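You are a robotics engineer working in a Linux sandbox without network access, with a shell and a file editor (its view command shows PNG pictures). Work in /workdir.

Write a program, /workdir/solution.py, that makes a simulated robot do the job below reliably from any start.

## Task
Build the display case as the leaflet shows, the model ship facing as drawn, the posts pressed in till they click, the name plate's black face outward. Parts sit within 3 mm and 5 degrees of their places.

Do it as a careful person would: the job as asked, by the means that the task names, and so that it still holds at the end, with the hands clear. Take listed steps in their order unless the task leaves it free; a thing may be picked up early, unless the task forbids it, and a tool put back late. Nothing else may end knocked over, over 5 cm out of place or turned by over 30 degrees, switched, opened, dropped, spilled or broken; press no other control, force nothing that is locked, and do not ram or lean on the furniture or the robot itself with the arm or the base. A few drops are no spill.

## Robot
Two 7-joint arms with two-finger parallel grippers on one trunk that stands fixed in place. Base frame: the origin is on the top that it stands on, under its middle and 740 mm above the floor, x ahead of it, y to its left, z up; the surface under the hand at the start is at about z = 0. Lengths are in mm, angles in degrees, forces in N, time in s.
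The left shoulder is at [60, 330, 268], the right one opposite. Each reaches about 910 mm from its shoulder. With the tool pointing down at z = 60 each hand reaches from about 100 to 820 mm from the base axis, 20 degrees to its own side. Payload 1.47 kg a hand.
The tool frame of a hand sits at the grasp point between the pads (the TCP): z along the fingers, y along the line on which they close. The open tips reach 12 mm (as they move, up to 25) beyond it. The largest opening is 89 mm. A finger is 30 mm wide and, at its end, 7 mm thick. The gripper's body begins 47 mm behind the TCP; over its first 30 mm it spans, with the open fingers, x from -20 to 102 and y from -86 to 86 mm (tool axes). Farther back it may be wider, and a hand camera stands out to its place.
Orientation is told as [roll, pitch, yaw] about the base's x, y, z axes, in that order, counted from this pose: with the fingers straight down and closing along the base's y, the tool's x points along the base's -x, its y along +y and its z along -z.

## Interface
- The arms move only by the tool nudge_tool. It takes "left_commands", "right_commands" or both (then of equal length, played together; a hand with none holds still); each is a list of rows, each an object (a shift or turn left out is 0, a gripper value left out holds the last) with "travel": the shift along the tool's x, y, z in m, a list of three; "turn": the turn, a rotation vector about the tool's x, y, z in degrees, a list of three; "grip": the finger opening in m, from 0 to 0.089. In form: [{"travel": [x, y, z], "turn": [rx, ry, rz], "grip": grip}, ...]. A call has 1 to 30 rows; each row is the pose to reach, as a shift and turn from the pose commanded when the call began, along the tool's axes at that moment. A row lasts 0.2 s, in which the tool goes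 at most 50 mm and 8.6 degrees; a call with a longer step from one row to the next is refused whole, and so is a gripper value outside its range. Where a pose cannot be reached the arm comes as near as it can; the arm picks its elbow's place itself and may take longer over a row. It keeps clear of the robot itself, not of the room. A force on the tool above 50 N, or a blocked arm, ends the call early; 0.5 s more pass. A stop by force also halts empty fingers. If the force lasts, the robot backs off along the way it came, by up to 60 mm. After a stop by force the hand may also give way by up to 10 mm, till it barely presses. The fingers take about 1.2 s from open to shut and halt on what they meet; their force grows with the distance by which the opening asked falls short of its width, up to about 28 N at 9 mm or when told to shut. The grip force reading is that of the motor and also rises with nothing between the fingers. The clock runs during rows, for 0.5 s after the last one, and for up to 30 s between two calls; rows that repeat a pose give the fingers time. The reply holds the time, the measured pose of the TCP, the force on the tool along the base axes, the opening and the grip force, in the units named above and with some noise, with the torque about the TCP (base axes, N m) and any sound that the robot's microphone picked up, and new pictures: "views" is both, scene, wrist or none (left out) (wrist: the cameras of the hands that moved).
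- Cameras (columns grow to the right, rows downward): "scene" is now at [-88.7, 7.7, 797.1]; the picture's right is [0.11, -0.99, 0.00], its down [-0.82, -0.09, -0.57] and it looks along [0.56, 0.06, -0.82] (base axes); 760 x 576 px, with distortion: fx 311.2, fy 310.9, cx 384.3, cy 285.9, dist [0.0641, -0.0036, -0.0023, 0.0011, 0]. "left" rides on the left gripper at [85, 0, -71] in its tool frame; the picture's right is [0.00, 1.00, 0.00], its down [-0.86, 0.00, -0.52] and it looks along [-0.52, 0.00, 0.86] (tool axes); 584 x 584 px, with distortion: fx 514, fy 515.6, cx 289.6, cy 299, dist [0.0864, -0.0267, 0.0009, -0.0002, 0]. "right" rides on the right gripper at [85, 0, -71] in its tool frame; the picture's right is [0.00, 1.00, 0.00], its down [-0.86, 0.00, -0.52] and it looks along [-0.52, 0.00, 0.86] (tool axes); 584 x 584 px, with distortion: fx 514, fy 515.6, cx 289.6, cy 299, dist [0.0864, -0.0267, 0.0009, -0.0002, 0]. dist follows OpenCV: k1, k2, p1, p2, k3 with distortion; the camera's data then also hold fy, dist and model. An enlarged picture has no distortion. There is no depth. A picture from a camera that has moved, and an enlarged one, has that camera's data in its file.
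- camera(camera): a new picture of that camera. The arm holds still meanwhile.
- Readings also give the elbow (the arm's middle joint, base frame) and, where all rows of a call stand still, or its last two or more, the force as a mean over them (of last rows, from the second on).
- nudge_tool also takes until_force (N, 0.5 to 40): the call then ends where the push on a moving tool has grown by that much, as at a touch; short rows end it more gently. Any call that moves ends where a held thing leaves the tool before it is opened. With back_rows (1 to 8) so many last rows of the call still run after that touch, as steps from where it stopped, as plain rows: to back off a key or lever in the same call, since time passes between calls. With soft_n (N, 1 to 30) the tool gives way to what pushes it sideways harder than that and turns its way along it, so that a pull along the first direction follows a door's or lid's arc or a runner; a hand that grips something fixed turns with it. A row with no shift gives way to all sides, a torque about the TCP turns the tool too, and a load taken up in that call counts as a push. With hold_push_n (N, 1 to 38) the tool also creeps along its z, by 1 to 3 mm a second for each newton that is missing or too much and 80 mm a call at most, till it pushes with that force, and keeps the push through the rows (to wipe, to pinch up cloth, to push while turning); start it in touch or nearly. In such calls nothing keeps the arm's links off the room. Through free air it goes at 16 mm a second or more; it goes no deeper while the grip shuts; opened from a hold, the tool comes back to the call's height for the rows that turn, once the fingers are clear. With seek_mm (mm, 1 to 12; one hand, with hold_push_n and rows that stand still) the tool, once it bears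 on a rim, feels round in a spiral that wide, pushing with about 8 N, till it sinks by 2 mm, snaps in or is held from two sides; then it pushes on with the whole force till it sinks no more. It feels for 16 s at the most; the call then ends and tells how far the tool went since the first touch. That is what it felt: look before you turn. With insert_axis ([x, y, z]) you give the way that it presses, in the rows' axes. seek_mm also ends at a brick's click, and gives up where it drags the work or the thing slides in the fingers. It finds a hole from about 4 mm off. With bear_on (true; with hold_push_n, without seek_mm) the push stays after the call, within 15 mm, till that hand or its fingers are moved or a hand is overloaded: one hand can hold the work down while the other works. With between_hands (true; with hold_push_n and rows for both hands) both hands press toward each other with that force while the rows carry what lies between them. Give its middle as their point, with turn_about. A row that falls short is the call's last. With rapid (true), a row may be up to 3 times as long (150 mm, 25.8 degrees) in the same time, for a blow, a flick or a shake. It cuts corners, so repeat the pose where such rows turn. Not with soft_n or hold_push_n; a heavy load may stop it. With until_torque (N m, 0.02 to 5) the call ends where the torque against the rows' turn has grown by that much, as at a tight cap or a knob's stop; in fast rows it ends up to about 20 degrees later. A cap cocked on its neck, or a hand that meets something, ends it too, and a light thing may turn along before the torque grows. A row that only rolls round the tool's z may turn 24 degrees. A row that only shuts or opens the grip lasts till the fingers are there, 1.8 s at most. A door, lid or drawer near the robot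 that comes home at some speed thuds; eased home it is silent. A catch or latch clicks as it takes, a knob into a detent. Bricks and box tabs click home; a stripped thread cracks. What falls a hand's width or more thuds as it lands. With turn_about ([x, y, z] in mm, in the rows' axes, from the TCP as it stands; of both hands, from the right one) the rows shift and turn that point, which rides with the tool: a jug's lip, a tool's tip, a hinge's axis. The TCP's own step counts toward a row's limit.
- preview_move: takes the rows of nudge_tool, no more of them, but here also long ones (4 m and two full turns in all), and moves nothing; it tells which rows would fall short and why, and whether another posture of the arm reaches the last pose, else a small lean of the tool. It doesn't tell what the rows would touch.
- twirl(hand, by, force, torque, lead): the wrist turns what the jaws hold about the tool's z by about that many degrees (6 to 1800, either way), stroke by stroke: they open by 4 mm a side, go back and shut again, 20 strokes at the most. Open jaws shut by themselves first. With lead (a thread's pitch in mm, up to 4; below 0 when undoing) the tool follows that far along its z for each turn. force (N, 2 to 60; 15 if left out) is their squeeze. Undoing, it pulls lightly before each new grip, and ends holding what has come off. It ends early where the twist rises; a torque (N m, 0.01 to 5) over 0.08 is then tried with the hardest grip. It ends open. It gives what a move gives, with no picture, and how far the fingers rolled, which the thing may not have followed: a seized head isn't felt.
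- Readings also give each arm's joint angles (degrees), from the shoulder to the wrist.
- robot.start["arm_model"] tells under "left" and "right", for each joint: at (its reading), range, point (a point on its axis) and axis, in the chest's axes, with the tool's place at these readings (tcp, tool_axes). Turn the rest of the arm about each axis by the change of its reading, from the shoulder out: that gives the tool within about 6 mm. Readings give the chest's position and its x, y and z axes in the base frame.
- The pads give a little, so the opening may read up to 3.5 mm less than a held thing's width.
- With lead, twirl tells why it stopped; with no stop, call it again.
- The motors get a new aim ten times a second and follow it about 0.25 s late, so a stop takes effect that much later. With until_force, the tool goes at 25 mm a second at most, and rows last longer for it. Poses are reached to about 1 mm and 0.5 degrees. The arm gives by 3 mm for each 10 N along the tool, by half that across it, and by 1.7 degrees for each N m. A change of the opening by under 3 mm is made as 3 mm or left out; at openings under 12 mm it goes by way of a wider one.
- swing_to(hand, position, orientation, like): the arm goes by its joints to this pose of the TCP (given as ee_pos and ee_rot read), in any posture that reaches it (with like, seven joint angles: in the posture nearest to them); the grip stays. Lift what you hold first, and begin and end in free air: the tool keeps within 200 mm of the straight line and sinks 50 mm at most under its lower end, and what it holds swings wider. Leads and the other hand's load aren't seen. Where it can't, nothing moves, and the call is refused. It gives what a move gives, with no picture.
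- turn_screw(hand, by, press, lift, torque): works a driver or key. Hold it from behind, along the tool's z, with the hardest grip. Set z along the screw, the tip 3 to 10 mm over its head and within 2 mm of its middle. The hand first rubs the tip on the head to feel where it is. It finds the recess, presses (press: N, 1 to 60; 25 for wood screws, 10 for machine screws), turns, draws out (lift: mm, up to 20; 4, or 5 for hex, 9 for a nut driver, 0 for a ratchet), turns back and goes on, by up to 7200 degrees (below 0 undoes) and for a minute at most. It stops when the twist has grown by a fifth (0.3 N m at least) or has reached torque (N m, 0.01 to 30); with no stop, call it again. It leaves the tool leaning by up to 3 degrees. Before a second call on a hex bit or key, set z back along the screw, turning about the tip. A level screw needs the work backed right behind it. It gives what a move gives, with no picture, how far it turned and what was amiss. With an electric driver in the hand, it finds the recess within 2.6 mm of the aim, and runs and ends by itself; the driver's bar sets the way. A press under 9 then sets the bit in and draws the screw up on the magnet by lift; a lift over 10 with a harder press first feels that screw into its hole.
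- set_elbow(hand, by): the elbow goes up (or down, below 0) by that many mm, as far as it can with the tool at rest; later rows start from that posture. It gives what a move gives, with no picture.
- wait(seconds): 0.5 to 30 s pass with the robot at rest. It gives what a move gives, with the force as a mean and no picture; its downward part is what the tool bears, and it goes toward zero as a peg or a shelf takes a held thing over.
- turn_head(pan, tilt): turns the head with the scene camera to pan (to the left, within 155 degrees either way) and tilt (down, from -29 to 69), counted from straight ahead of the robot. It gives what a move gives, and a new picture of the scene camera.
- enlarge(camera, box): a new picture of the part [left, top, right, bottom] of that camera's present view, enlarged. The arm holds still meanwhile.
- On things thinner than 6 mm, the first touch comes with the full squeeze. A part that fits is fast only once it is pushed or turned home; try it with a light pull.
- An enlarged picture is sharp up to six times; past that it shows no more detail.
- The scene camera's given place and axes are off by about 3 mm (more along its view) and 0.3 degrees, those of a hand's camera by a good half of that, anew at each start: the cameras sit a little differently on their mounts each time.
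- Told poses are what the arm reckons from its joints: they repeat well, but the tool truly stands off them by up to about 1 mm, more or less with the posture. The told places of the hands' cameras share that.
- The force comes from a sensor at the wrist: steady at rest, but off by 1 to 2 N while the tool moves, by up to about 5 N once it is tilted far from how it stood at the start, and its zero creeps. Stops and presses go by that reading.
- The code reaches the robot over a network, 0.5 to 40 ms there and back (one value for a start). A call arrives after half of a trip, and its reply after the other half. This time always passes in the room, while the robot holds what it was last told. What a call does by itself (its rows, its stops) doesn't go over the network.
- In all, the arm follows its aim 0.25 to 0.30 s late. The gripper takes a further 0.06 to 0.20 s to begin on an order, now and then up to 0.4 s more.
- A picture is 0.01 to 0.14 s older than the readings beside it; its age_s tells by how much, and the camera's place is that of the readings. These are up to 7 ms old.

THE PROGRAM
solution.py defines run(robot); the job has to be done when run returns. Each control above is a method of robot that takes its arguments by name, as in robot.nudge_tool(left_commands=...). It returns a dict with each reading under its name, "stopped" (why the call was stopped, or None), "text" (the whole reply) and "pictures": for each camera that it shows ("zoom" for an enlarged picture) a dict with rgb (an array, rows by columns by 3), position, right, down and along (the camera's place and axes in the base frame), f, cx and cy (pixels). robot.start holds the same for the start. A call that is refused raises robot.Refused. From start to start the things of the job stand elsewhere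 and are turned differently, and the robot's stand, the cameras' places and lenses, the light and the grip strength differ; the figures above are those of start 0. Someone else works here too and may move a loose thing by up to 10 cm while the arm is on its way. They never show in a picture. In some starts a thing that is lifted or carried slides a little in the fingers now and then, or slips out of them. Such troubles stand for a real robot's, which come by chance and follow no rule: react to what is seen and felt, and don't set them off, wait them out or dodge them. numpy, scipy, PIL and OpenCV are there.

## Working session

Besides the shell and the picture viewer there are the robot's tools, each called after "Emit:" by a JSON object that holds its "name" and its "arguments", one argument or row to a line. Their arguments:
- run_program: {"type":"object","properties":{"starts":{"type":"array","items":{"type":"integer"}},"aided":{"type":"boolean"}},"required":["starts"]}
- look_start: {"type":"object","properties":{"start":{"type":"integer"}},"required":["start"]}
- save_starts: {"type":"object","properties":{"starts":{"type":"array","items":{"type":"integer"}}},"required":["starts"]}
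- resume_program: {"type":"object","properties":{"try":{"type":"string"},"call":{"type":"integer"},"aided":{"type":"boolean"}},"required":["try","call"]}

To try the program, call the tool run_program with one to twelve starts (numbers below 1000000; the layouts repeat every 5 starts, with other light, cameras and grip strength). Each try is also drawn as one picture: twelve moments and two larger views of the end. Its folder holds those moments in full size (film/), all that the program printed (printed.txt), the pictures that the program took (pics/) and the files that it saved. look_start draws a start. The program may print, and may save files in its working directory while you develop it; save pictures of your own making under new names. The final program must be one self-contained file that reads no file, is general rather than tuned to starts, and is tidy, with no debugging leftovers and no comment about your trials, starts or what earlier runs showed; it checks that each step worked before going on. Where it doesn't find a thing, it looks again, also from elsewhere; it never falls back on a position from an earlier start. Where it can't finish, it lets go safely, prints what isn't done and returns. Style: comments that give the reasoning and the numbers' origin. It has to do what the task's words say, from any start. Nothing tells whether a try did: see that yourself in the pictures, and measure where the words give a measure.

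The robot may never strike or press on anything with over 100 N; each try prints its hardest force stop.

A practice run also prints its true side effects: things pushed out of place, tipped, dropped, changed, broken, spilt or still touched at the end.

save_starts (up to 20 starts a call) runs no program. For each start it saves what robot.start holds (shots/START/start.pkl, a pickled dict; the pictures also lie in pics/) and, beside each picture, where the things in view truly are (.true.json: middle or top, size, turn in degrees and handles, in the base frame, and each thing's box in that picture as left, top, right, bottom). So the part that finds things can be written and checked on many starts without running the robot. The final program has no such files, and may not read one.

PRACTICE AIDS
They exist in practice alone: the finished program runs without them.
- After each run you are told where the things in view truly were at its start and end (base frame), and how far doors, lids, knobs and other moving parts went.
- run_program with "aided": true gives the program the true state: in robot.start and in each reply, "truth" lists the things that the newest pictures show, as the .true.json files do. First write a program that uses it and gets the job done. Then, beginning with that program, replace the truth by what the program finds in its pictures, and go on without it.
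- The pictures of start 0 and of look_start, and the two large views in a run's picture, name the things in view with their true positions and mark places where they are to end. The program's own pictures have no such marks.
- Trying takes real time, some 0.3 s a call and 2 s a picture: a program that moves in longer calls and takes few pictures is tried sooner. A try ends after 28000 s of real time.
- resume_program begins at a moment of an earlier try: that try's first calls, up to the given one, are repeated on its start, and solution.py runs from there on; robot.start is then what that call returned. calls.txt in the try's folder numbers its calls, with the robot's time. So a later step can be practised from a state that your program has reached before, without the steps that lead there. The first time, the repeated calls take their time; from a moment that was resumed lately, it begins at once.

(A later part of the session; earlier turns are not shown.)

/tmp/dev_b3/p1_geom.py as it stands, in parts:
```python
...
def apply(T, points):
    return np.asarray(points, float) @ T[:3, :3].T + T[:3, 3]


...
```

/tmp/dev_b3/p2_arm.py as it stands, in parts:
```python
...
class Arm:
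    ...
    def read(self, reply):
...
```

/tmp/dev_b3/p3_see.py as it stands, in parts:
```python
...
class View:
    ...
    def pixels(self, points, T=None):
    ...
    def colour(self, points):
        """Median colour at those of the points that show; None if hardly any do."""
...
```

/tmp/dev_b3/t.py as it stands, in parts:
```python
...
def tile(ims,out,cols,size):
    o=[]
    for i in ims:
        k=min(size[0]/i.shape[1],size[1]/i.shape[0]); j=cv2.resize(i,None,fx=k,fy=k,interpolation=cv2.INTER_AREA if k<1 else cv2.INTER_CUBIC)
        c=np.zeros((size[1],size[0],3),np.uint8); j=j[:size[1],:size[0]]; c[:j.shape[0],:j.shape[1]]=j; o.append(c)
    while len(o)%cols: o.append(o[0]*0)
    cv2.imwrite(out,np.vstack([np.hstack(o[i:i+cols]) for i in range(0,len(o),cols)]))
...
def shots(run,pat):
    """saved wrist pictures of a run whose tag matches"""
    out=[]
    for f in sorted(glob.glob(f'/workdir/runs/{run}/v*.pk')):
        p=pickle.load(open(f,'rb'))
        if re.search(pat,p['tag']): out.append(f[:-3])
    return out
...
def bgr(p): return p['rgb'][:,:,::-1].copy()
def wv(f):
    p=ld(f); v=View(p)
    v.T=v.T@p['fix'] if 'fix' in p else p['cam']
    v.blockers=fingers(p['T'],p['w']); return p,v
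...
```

```bash
cd /workdir; dev/lg runs/026_start25 . 230 | awk '/pick name plate/{f=1} f' | grep -E '^#|swing|TOUCH' | cut -c1-230 | head -120
```

```text
# pick name plate
361 swing r {'hand': 'right'} | p=[562.4,-207.1,224.7] r=[0.3,-0.2,-176.9] F=[-0.3,0.0,-0.4] M=[0.03,-0.09,0.0] w=71.9 gf=0.2  
#  settle pane tray [0.4,0.1,-0.3,0.0] 0.94
#  settle name plate [-0.2,0.0,0.2,-0.1] 0.83
#  MISHAP stopped in row 6 (right hand): the held thing left the tool; the commanded pose is now the measured one
# recover name plate
# find name plate
377 swing r {'hand': 'right'} | p=[493.6,-178.4,259.9] r=[0.1,0.0,-40.0] F=[0.0,-0.2,0.4] M=[0.03,-0.03,0.0] w=88.7 gf=0.1  
380 swing r {'hand': 'right'} | p=[577.2,-192.9,260.5] r=[-0.1,-0.1,-160.2] F=[-0.1,0.1,-0.2] M=[-0.01,-0.06,0.0] w=88.7 gf=0.1  
383 swing r {'hand': 'right'} | p=[522.4,-257.5,260.0] r=[-0.1,-0.2,80.2] F=[0.1,-0.1,0.0] M=[0.01,-0.02,-0.01] w=88.7 gf=0.1  
#  hunt 0.45 mid [540.6,-292.1,7.1] z [-0.06,0.97,0.24]; 0.33 mid [538.4,-301.1,17.1] z [0.04,-0.4,-0.91];
#  refit 3 1.0 [-0.0,2.4,0.2,-1.6,9.4,-179.7] 0.47
386 swing r {'hand': 'right'} | p=[505.8,-262.9,260.2] r=[0.0,0.0,-39.9] F=[0.2,-0.1,0.1] M=[0.0,0.0,-0.01] w=88.7 gf=0.1  
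389 swing r {'hand': 'right'} | p=[583.5,-276.5,259.8] r=[-0.1,-0.1,-160.2] F=[-0.2,0.1,-0.1] M=[-0.02,-0.08,0.0] w=88.7 gf=0.1  
392 swing r {'hand': 'right'} | p=[532.6,-337.4,260.6] r=[-0.3,0.0,80.2] F=[0.0,0.2,0.3] M=[-0.03,-0.04,-0.01] w=88.7 gf=0.1  
#  refit 6 2.5 [0.2,4.6,-1.7,15.1,-0.2,0.4] 0.48
395 swing r {'hand': 'right'} | p=[632.4,-209.9,260.1] r=[-0.2,0.0,0.1] F=[-0.2,0.2,0.0] M=[-0.03,-0.07,-0.01] w=88.7 gf=0.0  
398 swing r {'hand': 'right'} | p=[704.9,-167.2,260.2] r=[-0.1,0.0,-120.1] F=[-0.3,-0.2,-0.2] M=[0.03,-0.08,-0.01] w=88.7 gf=0.0  
401 swing r {'hand': 'right'} | p=[704.6,-251.5,260.2] r=[0.1,-0.2,119.8] F=[-0.2,0.2,0.1] M=[-0.02,-0.06,-0.01] w=88.7 gf=0.1  
#  hunt 0.02 mid [683.3,-224.6,16.1] z [0.19,0.5,0.85]; 0.02 mid [648.2,-171.0,11.8] z [0.1,0.04,0.99];
404 swing r {'hand': 'right'} | p=[569.1,-48.2,259.8] r=[0.0,0.0,-40.0] F=[-0.2,0.1,0.0] M=[-0.02,-0.07,-0.01] w=88.7 gf=0.0  
407 swing r {'hand': 'right'} | p=[651.9,-63.3,259.5] r=[-0.1,-0.1,-160.2] F=[-0.2,0.1,0.1] M=[-0.03,-0.08,0.0] w=88.7 gf=0.0  
410 swing r {'hand': 'right'} | p=[597.1,-127.0,260.3] r=[0.0,0.0,79.9] F=[-0.1,-0.3,-0.2] M=[0.06,-0.05,-0.01] w=88.7 gf=0.0  
#  hunt 0.22 mid [530.9,-104.2,9.2] z [0.0,-0.02,-1.0]; 0.19 mid [522.7,-106.8,14.0] z [0.02,-0.34,-0.94];
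413 swing r {'hand': 'right'} | p=[418.6,-48.5,259.8] r=[0.1,0.0,-40.1] F=[0.1,-0.1,0.2] M=[0.02,-0.01,0.0] w=88.7 gf=0.0  
416 swing r {'hand': 'right'} | p=[501.3,-62.8,259.9] r=[-0.2,-0.2,-160.0] F=[0.0,0.1,-0.3] M=[-0.01,-0.04,0.0] w=88.7 gf=0.0  
419 swing r {'hand': 'right'} | p=[447.4,-128.1,259.7] r=[0.1,-0.1,80.0] F=[0.2,0.0,-0.1] M=[-0.01,0.0,0.0] w=88.7 gf=0.1  
#  hunt 0.22 mid [470.8,-39.2,23.9] z [0.99,0.11,-0.07]; 0.21 mid [445.6,-109.3,10.8] z [-0.03,-0.07,-1.0];
422 swing r {'hand': 'right'} | p=[344.0,-178.2,260.0] r=[0.1,0.1,-40.1] F=[-0.1,0.2,-0.2] M=[-0.05,-0.04,-0.01] w=88.7 gf=0.1  
425 swing r {'hand': 'right'} | p=[427.1,-192.8,260.2] r=[0.0,-0.2,-160.0] F=[0.0,-0.2,0.2] M=[0.03,-0.04,0.0] w=88.7 gf=0.0  
428 swing r {'hand': 'right'} | p=[372.0,-257.3,260.0] r=[-0.1,0.2,80.1] F=[0.1,0.1,-0.5] M=[-0.02,-0.02,0.0] w=88.7 gf=0.1  
#  hunt 0.27 mid [394.6,-194.7,18.4] z [-0.32,-0.02,-0.95]; 0.26 mid [395.9,-220.9,18.6] z [0.34,0.01,0.94];
431 swing r {'hand': 'right'} | p=[419.0,-308.0,260.1] r=[0.0,0.2,-40.1] F=[0.0,0.0,0.0] M=[-0.02,-0.02,-0.01] w=88.7 gf=0.1  
434 swing r {'hand': 'right'} | p=[501.5,-322.8,260.3] r=[-0.1,-0.2,-160.1] F=[0.3,0.1,-0.2] M=[-0.01,0.0,0.0] w=88.7 gf=0.0  
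437 swing r {'hand': 'right'} | p=[447.5,-387.7,259.6] r=[-0.1,0.1,80.1] F=[-0.1,0.3,-0.1] M=[-0.06,-0.04,-0.01] w=88.7 gf=0.1  
#  hunt 0.09 mid [493.1,-307.2,18.6] z [0.19,-0.02,-0.98]; 0.07 mid [494.8,-307.4,15.6] z [-0.14,0.02,0.99];
440 swing r {'hand': 'right'} | p=[568.5,-307.8,260.3] r=[0.0,0.0,-39.9] F=[0.3,0.1,-0.2] M=[-0.02,0.02,-0.01] w=88.7 gf=0.1  
443 swing r {'hand': 'right'} | p=[651.9,-323.4,260.3] r=[0.0,0.1,-160.3] F=[-0.1,0.1,0.2] M=[-0.03,-0.03,0.0] w=88.7 gf=0.1  
446 swing r {'hand': 'right'} | p=[597.6,-387.1,260.2] r=[-0.1,0.2,79.9] F=[0.5,0.0,0.0] M=[-0.01,0.06,0.0] w=88.7 gf=0.1  
#  hunt 0.07 mid [576.5,-276.6,13.0] z [-0.4,-0.05,-0.91]; 0.06 mid [636.5,-327.6,10.2] z [-0.18,0.01,0.98];
#  FOUND name plate  mid [540.5,-294.5,8.1] z [-0.05,1.0,0.0] TRUE [531.0,-210.0,20.0] tilt 0
# drag name plate [29.0,1.5,-0.0]
450 swing r {'hand': 'right'} | p=[491.6,-297.2,300.2] r=[0.1,0.3,-177.0] F=[0.0,-0.4,-0.2] M=[0.05,-0.04,-0.01] w=0.0 gf=18.8  
454 r {'until_force': 6} n=8 [29.0,-0.0,-0.0] | p=[513.1,-296.4,29.4] r=[0.2,-0.2,-177.2] F=[0.4,-0.6,0.4] M=[0.07,-0.03,0.0] w=0.0 gf=18.9 TOUCH 
# find name plate
459 swing r {'hand': 'right'} | p=[531.5,-261.4,260.2] r=[0.0,0.0,-39.9] F=[-0.1,-0.8,-0.2] M=[0.11,-0.05,0.0] w=88.3 gf=0.1  
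462 swing r {'hand': 'right'} | p=[614.9,-275.9,260.1] r=[-0.1,0.1,-160.1] F=[-0.3,-0.2,0.2] M=[0.02,-0.07,0.0] w=88.3 gf=0.1  
465 swing r {'hand': 'right'} | p=[560.6,-340.9,260.0] r=[0.0,0.0,79.9] F=[-0.2,0.0,0.2] M=[-0.01,-0.05,0.01] w=88.3 gf=0.1  
#  hunt 0.53 mid [542.4,-207.8,19.1] z [-0.1,-0.02,1.0]; 0.48 mid [580.3,-268.2,15.0] z [-0.25,0.1,0.96];
#  refit 3 1.0 [0.5,1.7,2.4,-2.1,49.0,-171.1] 0.29
468 swing r {'hand': 'right'} | p=[511.3,-180.9,259.6] r=[-0.1,0.0,-39.9] F=[0.0,0.1,-0.4] M=[-0.02,-0.02,0.01] w=88.3 gf=0.0  
471 swing r {'hand': 'right'} | p=[580.7,-194.2,260.2] r=[0.2,-0.2,-160.2] F=[0.1,0.1,0.0] M=[-0.02,-0.02,0.0] w=88.3 gf=0.0  
474 swing r {'hand': 'right'} | p=[535.5,-248.5,260.1] r=[0.0,-0.2,80.1] F=[-0.1,-0.2,0.1] M=[0.02,-0.04,0.0] w=88.3 gf=0.1  
#  refit 6 2.5 [0.1,-0.3,26.6,1.6,-177.9,-12.2] 0.51
477 swing r {'hand': 'right'} | p=[493.7,-178.8,260.3] r=[0.0,-0.1,-39.9] F=[0.2,0.1,-0.4] M=[-0.03,0.0,0.0] w=88.3 gf=0.1  
480 swing r {'hand': 'right'} | p=[577.0,-193.4,259.6] r=[0.0,0.1,-160.0] F=[0.1,-0.1,-0.1] M=[-0.01,-0.01,0.0] w=88.3 gf=0.1  
483 swing r {'hand': 'right'} | p=[522.2,-257.8,259.8] r=[-0.1,0.1,79.9] F=[-0.4,-0.4,-0.7] M=[0.04,-0.06,0.0] w=88.3 gf=0.1  
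#  hunt 0.62 mid [540.7,-208.4,22.0] z [-0.01,-0.0,-1.0]; 0.54 mid [540.2,-208.0,19.6] z [0.09,0.01,1.0];
#  refit 3 1.0 [0.0,0.6,2.4,-1.8,44.6,-172.0] 0.19
486 swing r {'hand': 'right'} | p=[510.1,-182.7,259.9] r=[0.1,0.0,-39.9] F=[0.4,-0.3,-0.3] M=[0.03,0.04,0.01] w=88.3 gf=0.1  
489 swing r {'hand': 'right'} | p=[578.5,-194.6,260.3] r=[-0.2,-0.2,-159.9] F=[0.2,-0.2,-0.4] M=[0.0,0.0,0.01] w=88.3 gf=0.0  
492 swing r {'hand': 'right'} | p=[533.5,-248.1,259.7] r=[-0.2,0.0,80.1] F=[0.2,0.5,-0.4] M=[-0.1,0.01,0.01] w=88.3 gf=0.0  
#  refit 6 2.5 [-0.5,1.3,26.2,175.4,0.3,0.3] 0.59
495 swing r {'hand': 'right'} | p=[682.3,-261.8,259.8] r=[0.0,0.2,-40.0] F=[0.1,0.1,-0.4] M=[-0.04,-0.01,0.01] w=88.3 gf=0.1  
498 swing r {'hand': 'right'} | p=[711.4,-245.2,259.5] r=[-0.1,0.2,-80.1] F=[-0.1,-0.3,0.1] M=[0.02,-0.03,0.01] w=88.3 gf=0.1  
501 swing r {'hand': 'right'} | p=[710.7,-340.9,259.8] r=[0.1,0.1,80.1] F=[0.2,-0.4,-0.1] M=[0.04,0.02,0.01] w=88.3 gf=0.0  
#  hunt 0.09 mid [644.0,-253.1,13.7] z [-0.2,0.27,-0.94]; 0.05 mid [643.7,-313.1,13.3] z [-0.19,0.17,-0.97];
504 swing r {'hand': 'right'} | p=[607.1,-131.6,259.7] r=[0.0,0.1,-39.9] F=[-0.4,0.0,-0.5] M=[-0.02,-0.1,0.0] w=88.3 gf=0.0  
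507 swing r {'hand': 'right'} | p=[690.1,-145.9,260.5] r=[-0.1,-0.1,-160.0] F=[-0.2,0.2,-0.3] M=[-0.04,-0.05,0.01] w=88.3 gf=0.1  
510 swing r {'hand': 'right'} | p=[635.5,-210.7,260.2] r=[-0.1,0.1,80.1] F=[0.2,0.2,-0.9] M=[-0.05,0.0,0.0] w=88.3 gf=0.0  
#  hunt 0.63 mid [540.5,-208.0,19.7] z [0.03,0.01,1.0]; 0.16 mid [578.8,-203.6,11.9] z [-0.1,0.01,-1.0];
513 swing r {'hand': 'right'} | p=[509.4,-181.4,260.5] r=[0.1,0.1,-39.9] F=[0.3,-0.1,-0.5] M=[0.01,0.01,0.0] w=88.3 gf=0.0  
516 swing r {'hand': 'right'} | p=[578.9,-193.9,260.1] r=[-0.1,0.0,-159.9] F=[0.2,0.1,-0.5] M=[-0.02,0.01,0.0] w=88.3 gf=0.1  
519 swing r {'hand': 'right'} | p=[533.7,-248.8,260.2] r=[0.0,0.0,79.8] F=[0.2,0.3,-0.4] M=[-0.05,-0.01,0.01] w=88.3 gf=0.1  
#  refit 6 2.5 [-0.0,0.4,0.5,0.2,-2.9,179.8] 0.68
#  FOUND name plate  mid [540.6,-208.0,20.2] z [0.06,0.02,1.0] TRUE [541.0,-208.0,20.0] tilt 0
#  PLAN 26 right lean 11 w60 final at [-0.0,-9.4,31.7] z [0.0,0.26,-0.97] x [-0.0,-0.97,-0.26] area 35  0
# take_up name plate
523 swing r {'hand': 'right'} | p=[520.8,-208.5,299.7] r=[-0.8,-11.3,5.3] F=[-0.1,0.3,-0.7] M=[-0.05,-0.07,-0.01] w=73.5 gf=0.0  
530 swing r {'hand': 'right'} | p=[503.5,13.5,300.1] r=[-0.1,0.1,-175.5] F=[0.1,0.2,-0.7] M=[-0.03,-0.01,0.01] w=60.1 gf=23.6  
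# carry name plate
#  follow name plate [-1.8,0.2,0.6] [-0.2,-3.5,0.1] 0.28 best 0.47
#  settle plinth [-0.0,-0.3,0.0,0.1] 0.91
#  follow name plate [2.0,0.1,-1.9] [-0.1,7.1,0.0] 0.45 best 0.48
#  fit still_there [-0.0,0.0,0.1,0.0,0.0,0.0] 0.84
# insert name plate
541 r {'until_force': 5} n=6 [5.0,-0.1,15.3] | p=[506.6,13.8,52.7] r=[-0.1,-18.6,-175.1] F=[1.0,0.0,-0.7] M=[0.03,-0.03,-0.03] w=60.1 gf=23.7 TOUCH 
542 r {'until_force': 8} n=5 [4.0,-0.0,12.4] | p=[506.8,13.5,45.2] r=[-0.2,-18.3,-175.3] F=[2.6,1.1,0.0] M=[0.01,-0.13,0.0] w=60.1 gf=23.6 TOUCH 
#  short 1.6
# inspect name plate
#  settle name plate [-0.4,-0.4,0.0,-1.3] 0.41
#  fit inspect [0.1,-0.2,0.3,-0.5,-0.1,0.4] 0.42
548 swing r {'hand': 'right'} | p=[450.6,-420.1,330.3] r=[0.0,-0.1,179.9] F=[0.1,0.2,-0.6] M=[-0.04,-0.02,0.01] w=71.9 gf=0.1  
#  cpu 435
```

View /workdir/runs/026_start25/film.png

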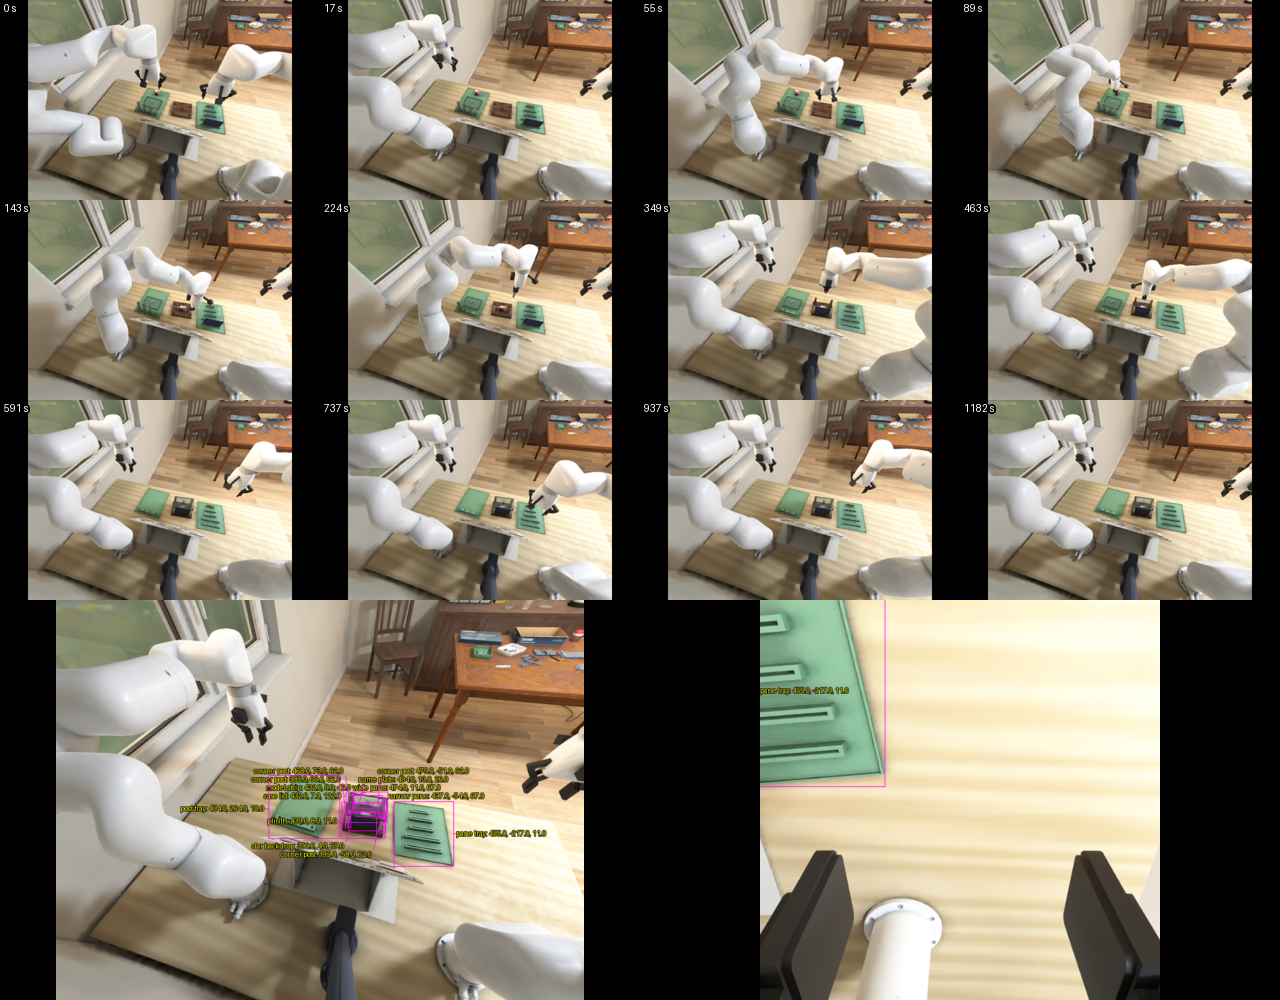

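```bash
cd /workdir; ls runs/026_start25/v*.png | tail -50 | xargs -n1 basename | tr '\n' ' '; cat /tmp/f1.py; cat dev/t.py; python3 - <<'E'
import cv2,numpy as np
d='/workdir/runs/026_start25/'
ims=[cv2.imread(d+'v%03d.png'%k) for k in (379,382,385,532,538,547) if cv2.imread(d+'v%03d.png'%k) is not None]
print(len(ims))
while len(ims)<6: ims.append(ims[0]*0)
cv2.imwrite('/tmp/m.png',np.vstack([np.hstack(ims[:3]),np.hstack(ims[3:])]))
E
```

```text
v364.png v368.png v379.png v382.png v385.png v388.png v391.png v394.png v397.png v400.png v403.png v406.png v409.png v412.png v415.png v418.png v421.png v424.png v427.png v430.png v433.png v436.png v439.png v442.png v445.png v448.png v461.png v464.png v467.png v470.png v473.png v476.png v479.png v482.png v485.png v488.png v491.png v494.png v497.png v500.png v503.png v506.png v509.png v512.png v515.png v518.png v521.png v535.png v539.png v546.png exec(open('/workdir/dev/t.py').read())
class Rb: pass
r1=lambda v: np.round(v,1).tolist()
hs=lambda s,h: 'w%g %s at %s z %s x %s area %d'%(h.width,'final' if h.final else '',r1(h.T[:3,3]),np.round(h.T[:3,2],2).tolist(),np.round(h.T[:3,0],2).tolist(),s.contact(h))
def finds(run):
    """(name, files) for each find of a run"""
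    out=[];cur=None
    for l in open(f'/workdir/runs/{run}/log.txt'):
        if l.startswith('# ') and not l.startswith('#  '):
            cur=None
            if l.startswith('# find'): cur=[l[7:].strip(),[]]; out.append(cur)
        elif cur and ' camera ' in l and "scene" not in l: cur[1].append('/workdir/runs/%s/v%03d'%(run,int(l.split()[0])))
    return out
def setup(run,k,i,n=3):
    global B
    Rb.start=pickle.load(open('/workdir/shots/%d/start.pkl'%(int(run.split('start')[1])%5),'rb')); B=Builder(Rb)
    name,fs=finds(run)[k]; p=ld(fs[0]); load(p); part=B.parts[i]; assert part.name==name
    part.holder,part.local=None,p['world'][name+str(i+3)]; B.arm=B.arms[1]; R=Rescue(B,part); vs=[]
    for f in fs[:n]:
        v=wv(f)[1]; v.doubt=0; v.blockers+=[box for thing in R.others for box in set_at(thing.T,thing.solids,-1)]; vs.append(v)
    tr={(tuple(t['centre']),t['tilt']) for f in fs[:n] for t in ld(f)['truth'] if t['name']==TN.get(name,name)}
    return R,vs,apply(part.T,part.middle)*(1,1,0),tr,fs
if __name__=='__main__':
    R,vs,spot,tr,fs=setup('025_start5',1,6); print(tr,spot)
    ims=[bgr(ld(f)) for f in fs[:3]]
    R,vs,spot,tr,fs=setup('025_start2',1,6); print(tr,spot)
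    tile(ims+[bgr(ld(f)) for f in fs[:3]],'/tmp/a.png',3,(480,480))
    p=ld(shots('025_start4','carry star')[0]); print([(t['centre'],t['tilt'],t['yaw']) for t in p['truth'] if 'backdrop' in t['name']],apply(p['world']['star backdrop8'],(0,0,45)))
import sys,glob,pickle,json,time
sys.path.insert(0,"/workdir/dev")
for f in ('p1_geom','p2_arm','p3_see','p4_parts','p5_job','p6_rescue'):
    try: exec(open(f'/workdir/dev/{f}.py').read())
    except FileNotFoundError: pass
np.set_printoptions(precision=2,suppress=True,linewidth=160)
def ld(f):
    if f.endswith('.png'): f=f[:-4]
    try: p=pickle.load(open(f+'.pk','rb'))
    except FileNotFoundError:
        try: return pickle.load(open(f+'.pkl','rb'))
        except FileNotFoundError: p={k:(np.array(v) if isinstance(v,list) else v) for k,v in json.load(open(f+'.json')).items()}
    p['rgb']=cv2.imread(f+'.png')[:,:,::-1].copy(); return p
def six(T): return np.r_[T[:3,3],turn_of(T)]
def draw(view,T,shape,k=2,im=None,crop=None,col=(0,255,255)):
    if im is None: im=cv2.resize(np.clip(view.rgb[:,:,::-1],0,255).astype(np.uint8),None,fx=k,fy=k,interpolation=cv2.INTER_CUBIC)
    pts,al=edge_points(view,T,shape)
    if len(pts)==0: return im
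    uv,n,s=edge_match(view,T,pts,al,1.5); p=view.pixels(apply(T,pts)); ok=(np.abs(((uv-p)*n).sum(1))<0.9)&(s>FAINT)
    for q,o in zip((p+0.5)*k-0.5,ok): cv2.circle(im,tuple(int(x) for x in np.round(q*16)),14,col if o else (0,0,255),-1,cv2.LINE_AA,4)
    if crop is not None:
        lo=np.maximum(p.min(0)-crop,0)*k; hi=(p.max(0)+crop)*k; im=im[int(lo[1]):int(hi[1]),int(lo[0]):int(hi[0])]
    return im
def resid(views,T,shape,reach=2.5):
    """mean miss in mm for each model edge"""
    for view in views:
        eye=apply(inv(T),view.eye); edges,sol=shape(eye)
        for a,b in edges:
            pts,al=edge_points(view,T,lambda e:([(a,b)],sol))
            if len(pts)<2: continue
            uv,n,s=edge_match(view,T,pts,al,reach); p=view.pixels(apply(T,pts)); m=((uv-p)*n).sum(1)
            g=np.array([((view.pixels(apply(T,pts+e*.1))-p)*n).sum(1).mean()/.1 for e in np.eye(3)])
            k=np.argmax(np.abs(g[:2])); print(a,b,'n',len(pts),'d%s %.2f'%('xy'[k],np.median(m)/g[k]),'dz %.1f'%(np.median(m)/g[2]),'s %.3f sd %.2f'%(np.median(s),m.std()))
def tile(ims,out,cols,size):
    o=[]
    for i in ims:
        k=min(size[0]/i.shape[1],size[1]/i.shape[0]); j=cv2.resize(i,None,fx=k,fy=k,interpolation=cv2.INTER_AREA if k<1 else cv2.INTER_CUBIC)
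        c=np.zeros((size[1],size[0],3),np.uint8); j=j[:size[1],:size[0]]; c[:j.shape[0],:j.shape[1]]=j; o.append(c)
    while len(o)%cols: o.append(o[0]*0)
    cv2.imwrite(out,np.vstack([np.hstack(o[i:i+cols]) for i in range(0,len(o),cols)]))
def pv(v): return dict(position=v.T[:3,3],right=v.T[:3,0],down=v.T[:3,1],along=v.T[:3,2],f=v.f[0],fy=v.f[1],cx=v.centre[0],cy=v.centre[1],dist=v.dist,rgb=np.clip(v.rgb,0,255).astype(np.uint8))
def ray(v,uv):
    x=(np.array(uv,float)-v.centre)/v.f
    if v.dist is not None: x=cv2.undistortPoints(np.array([[uv]],float),np.array([[v.f[0],0,v.centre[0]],[0,v.f[1],v.centre[1]],[0,0,1]]),np.array(v.dist))[0,0]
    return v.T[:3,:3]@np.r_[x,1]
def tri(pairs):
    A=np.zeros((3,3)); b=np.zeros(3)
    for v,uv in pairs:
        d=ray(v,uv); d/=np.linalg.norm(d); M=np.eye(3)-np.outer(d,d); A+=M; b+=M@v.eye
    return np.linalg.solve(A,b)
def onz(v,uv,z):
    d=ray(v,uv); return v.eye+d*(z-v.eye[2])/d[2]
def shots(run,pat):
    """saved wrist pictures of a run whose tag matches"""
    out=[]
    for f in sorted(glob.glob(f'/workdir/runs/{run}/v*.pk')):
        p=pickle.load(open(f,'rb'))
        if re.search(pat,p['tag']): out.append(f[:-3])
    return out
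def truths(p,name): return [upright(t['centre'][0],t['centre'][1],t['foot_top_z'][0],t['yaw']) for t in p['truth'] or [] if t['name']==name]
def bgr(p): return p['rgb'][:,:,::-1].copy()
def wv(f):
    p=ld(f); v=View(p)
    v.T=v.T@p['fix'] if 'fix' in p else p['cam']
    v.blockers=fingers(p['T'],p['w']); return p,v
def near(p,name,to=None):
    ts=truths(p,name); to=p['T'][:3,3] if to is None else to
    return min(ts,key=lambda T:np.linalg.norm(T[:2,3]-to[:2])) if ts else None
def survey(items,shape,reach=2.0,minn=3):
    """per model edge: least-squares shift across it, over many (view,T)"""
    acc={}
    for view,T in items:
        edges,sol=shape(apply(inv(T),view.eye))
        for a,b in edges:
            pts,al=edge_points(view,T,lambda e:([(a,b)],sol))
            if len(pts)<2: continue
            uv,n,s=edge_match(view,T,pts,al,reach); p=view.pixels(apply(T,pts)); m=((uv-p)*n).sum(1)
            g=np.array([((view.pixels(apply(T,pts+e*.1))-p)*n).sum(1).mean()/.1 for e in np.eye(3)])
            acc.setdefault(tuple(np.round(np.r_[a,b],1)),[]).append((g,np.median(m),np.median(s)))
    for k,l in sorted(acc.items()):
        if len(l)<minn: continue
        G=np.array([x[0] for x in l]); m=np.array([x[1] for x in l]); w=np.ones(len(m))
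        for i in range(5):
            d=np.linalg.solve(G.T@(G*w[:,None])+np.eye(3)*.3,G.T@(w*m)); r=m-G@d; w=1/(1+(r/.5)**2)
        print(' '.join('%g'%x for x in k[:3]),'|',' '.join('%g'%x for x in k[3:]),' n',len(l),'d',d.round(1),'r %.1f s %.3f'%(np.median(np.abs(r)),np.median([x[2] for x in l])))
RUNS=['011_start%d'%i for i in range(5,11)]+['010_start%d'%i for i in (1,2,3,4)]
def start_truth(n):
    out=[]
    for k in (n%5,n%5+5,n%5+10,n%5+15):
        for c in ('scene','left','right'):
            j=json.load(open(f'/workdir/shots/{k}/pics/000_{c}.true.json')); out+=j if isinstance(j,list) else j.get('things',j.get('truth'))
    return {'truth':out}
def load(p):
    th=[B.plinth,B.post_tray,B.pane_tray,*B.parts]
    W=[p['world'][t.name+str(i)] for i,t in enumerate(th)]
    for t,T in zip(th[:3],W): t.local=T
    for t,T in zip(th[3:],W[3:]):
        t.holder,t.local=None,T
        if T is None: continue
        for h in th[:3]:
            L=inv(h.T)@T
            if (np.abs(L[:2,3])<h.top[:2]).all() and T[2,3]<(110 if t.name=='lid' else 23) and not (h is not B.plinth and t.name in('ship','lid')): t.holder,t.local=h,L

def drops(pat='.',runs='017'):
    """groups of pictures of dropped parts: (run, tag, index, files)"""
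    out=[]
    for d in sorted(glob.glob(f'/workdir/runs/{runs}_*')):
        cur=None
        for l in open(d+'/log.txt'):
            if l.startswith('# ') and not l.startswith('#  '):
                cur=None; m=re.match(r'# lost (.*) (\d+) (\w+) h=(\d+)',l)
                if m and re.search(pat,l): cur=[d.split('/')[-1],m.group(1),int(m.group(2)),m.group(3),int(m.group(4)),[]]; out.append(cur)
            elif cur and ' camera ' in l: cur[-1].append('%s/v%03d'%(d,int(l.split()[0])))
    return [o for o in out if o[-1]]
TN={'ship':'model ship','post':'corner post','lid':'case lid'}
def lost_truth(o):
    best=None
    for f in o[-1]:
        p=pickle.load(open(f+'.pk','rb')); at=[W for n,W in p['world'].items() if n==o[1]+str(o[2]+3)][0][:3,3]
        for t in p['truth']:
            if t['name']==TN.get(o[1],o[1]):
                k=np.linalg.norm(np.array(t['centre'][:2])-at[:2])-(60 if t['tilt']>5 and o[3]=='drop' else 0)
                if best is None or k<best[0]: best=(k,t,at)
    return best and best[1:]
3[ WARN:0@0.107] global loadsave.cpp:275 findDecoder imread_('/workdir/runs/026_start25/v532.png'): can't open/read file: check file path/integrity
[ WARN:0@0.107] global loadsave.cpp:275 findDecoder imread_('/workdir/runs/026_start25/v538.png'): can't open/read file: check file path/integrity
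[ WARN:0@0.107] global loadsave.cpp:275 findDecoder imread_('/workdir/runs/026_start25/v547.png'): can't open/read file: check file path/integrity
```

View /tmp/m.png

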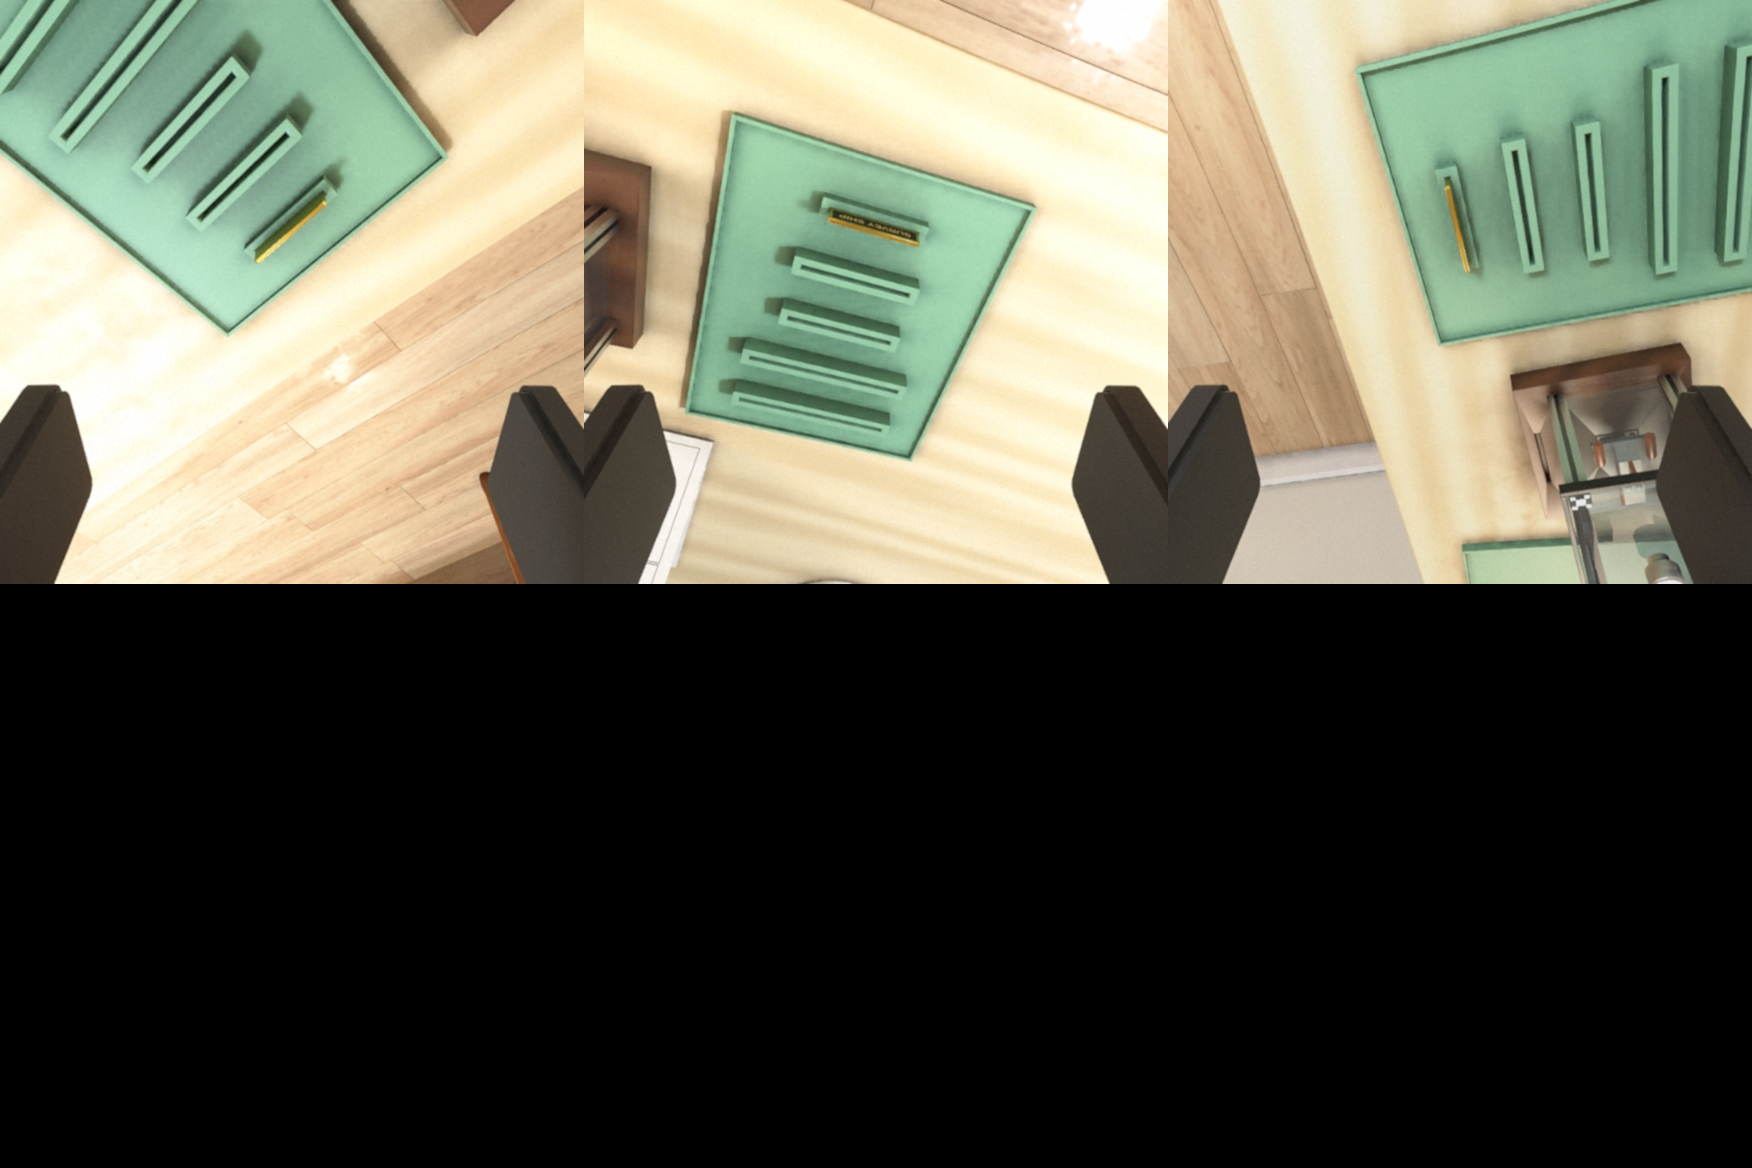

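```bash
cd /workdir; cat > /tmp/c1.py <<'E'
exec(open('/workdir/dev/t.py').read())
import os
ims=[]
for d in sorted(glob.glob('/workdir/runs/01[56]_*'))+sorted(glob.glob('/workdir/runs/026_*')):
    run=d.split('/')[-1]
    fs=shots(run,'pick name plate')[:2]+shots(run,'carry name plate')[-1:]+shots(run,'inspect name plate')[:1]
    row=[]
    for f in fs:
        p,v=wv(f); T=p['world']['name plate13']
        lab=v.colour(apply(T,[(x,-1.5,z) for x in range(-26,27,2) for z in (13,15,17,19,21)]))
        top=v.colour(apply(T,[(x,0,24) for x in range(-26,27,2)]))
        low=v.colour(apply(T,[(x,-1.5,z) for x in range(-26,27,2) for z in (8.5,9)]))
        f0=lambda c:'-' if c is None else '%d,%d,%d'%tuple(c)
        row.append('%s/%s/%s'%(f0(lab),f0(top),f0(low)))
        if run in('016_start25','016_start27','016_start29','016_start31','016_start33','026_start25'):
            uv=v.pixels(apply(T,[(-35,0,-4),(35,0,28),(-35,0,28),(35,0,-4)])); lo=np.maximum(uv.min(0)-10,0).astype(int); hi=(uv.max(0)+10).astype(int)
            ims.append(bgr(p)[lo[1]:hi[1],lo[0]:hi[0]])
    if row: print(run,' | '.join(row),' tray',f0(v.colour(apply(p['world']['pane tray2'],[(80,y,5) for y in range(-100,100,5)]))))
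tile([i for i in ims if i.size],'/tmp/a.png',4,(380,170))
E
python3 /tmp/c1.py
```

```text
015_start12 72,66,35/132,110,40/81,102,64 | 39,38,30/165,128,41/95,104,21 | 31,24,15/135,102,43/204,140,30 | 88,66,37/113,81,23/63,46,26  tray 111,152,118
015_start16 81,75,38/124,94,30/66,69,33 | 47,43,30/158,116,39/105,106,27 | 32,25,14/129,94,38/196,131,26 | 83,62,36/125,90,26/64,43,21  tray -
015_start17 48,45,24/107,80,21/50,55,26 | 30,30,22/142,106,33/74,77,19 | 20,17,9/105,79,31/146,98,18 | 57,44,24/92,67,16/47,32,16  tray 89,126,94
015_start18 43,44,22/100,77,24/40,45,22 | 22,23,18/109,81,25/61,67,12 | 21,17,11/90,68,30/145,97,20 | 64,47,25/107,77,23/42,31,18  tray 90,128,104
015_start20 57,52,27/115,84,26/55,58,30 | 31,30,21/129,93,30/73,76,18 | 35,28,18/123,89,38/189,126,27  tray -
015_start21 50,50,22/125,98,33/34,37,17 | 24,26,19/136,104,32/54,60,11 | 20,17,11/106,80,32/127,85,17 | 41,30,18/86,62,15/27,18,9  tray -
015_start22 50,49,30/127,98,31/60,68,37 | 28,30,23/136,108,39/70,75,21 | 31,28,22/123,97,44/166,117,27 | 130,118,95/105,87,65/135,125,101  tray 107,155,130
015_start23 52,44,24/133,96,31/57,61,30 | 33,31,20/164,114,36/80,81,18 | 35,28,18/167,117,50/195,128,26 | 88,63,33/109,76,20/62,42,23  tray 106,140,106
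016_start24 70,62,31/147,106,33/59,62,30 | 43,37,23/179,128,40/83,82,17 | 67,50,20/78,74,47/73,49,16 | 55,40,26/145,100,33/71,37,6  tray -
016_start25 73,67,36/168,130,45/79,93,54 | 45,41,28/159,120,41/88,98,24  tray 132,176,144
016_start26 67,60,32/100,77,25/54,58,29 | 37,34,23/111,80,24/81,82,18  tray 114,151,115
016_start27 84,85,41/127,150,114/80,71,41 | 32,33,28/146,116,40/73,84,18 | 32,27,19/133,100,45/185,127,28 | 39,34,25/115,84,27/65,33,3  tray -
016_start28 69,70,44/157,126,43/79,96,53 | 36,38,28/156,122,42/75,92,22 | 28,25,17/123,97,43/172,123,28 | 38,33,25/124,96,32/69,37,5  tray -
016_start29 45,42,21/109,81,26/43,49,25 | 26,25,16/130,93,31/61,63,13 | 28,21,12/100,72,29/167,109,20 | 43,32,18/88,61,16/64,31,3  tray -
016_start30 52,54,35/107,86,28/49,59,34 | 26,29,27/122,96,33/67,76,18 | 23,21,16/102,81,36/159,115,28 | 29,26,22/80,60,18/58,31,4  tray -
016_start31 73,60,32/141,98,30/57,59,31 | 40,36,30/185,132,46/86,83,18 | 31,23,15/144,102,44/160,99,20 | 41,30,22/124,85,23/55,24,1  tray -
016_start32 48,46,26/102,79,22/46,53,28 | 25,26,20/108,84,29/63,67,19 | 23,20,15/102,79,34/138,95,20 | 22,20,14/74,55,16/43,23,2  tray -
016_start33 59,57,32/123,101,36/56,69,42 | 36,35,23/138,106,37/66,71,17 | 30,26,18/122,93,42/159,111,25 | 45,36,26/112,85,32/62,33,6  tray -
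016_start35 64,63,34/117,94,34/63,78,43 | 38,38,25/117,89,28/81,90,22 | 29,23,14/99,76,31/182,129,29 | 45,36,22/86,62,19/70,37,5  tray -
026_start13 57,56,27/107,83,31/43,46,24 | 22,23,18/103,76,27/67,71,21 | 22,17,11/84,62,28/157,106,24 | 36,29,23/86,61,16/69,33,3  tray -
026_start25 72,70,35/144,111,41/62,71,37 | 47,43,29/167,127,42/87,99,22 | 183,123,26/132,99,38/190,130,27 | 153,99,19/123,89,27/91,49,4  tray -
026_start26 58,53,27/87,65,18/43,47,24 | 32,30,23/107,79,23/73,75,16 | 30,23,14/111,82,35/186,124,26 | 29,21,14/83,57,13/53,23,2  tray -
026_start34 58,56,26/131,98,30/54,58,27 | 33,32,22/146,105,31/86,92,18 | 27,21,12/118,84,32/197,130,25 | 35,27,18/84,59,16/65,32,3  tray -
```

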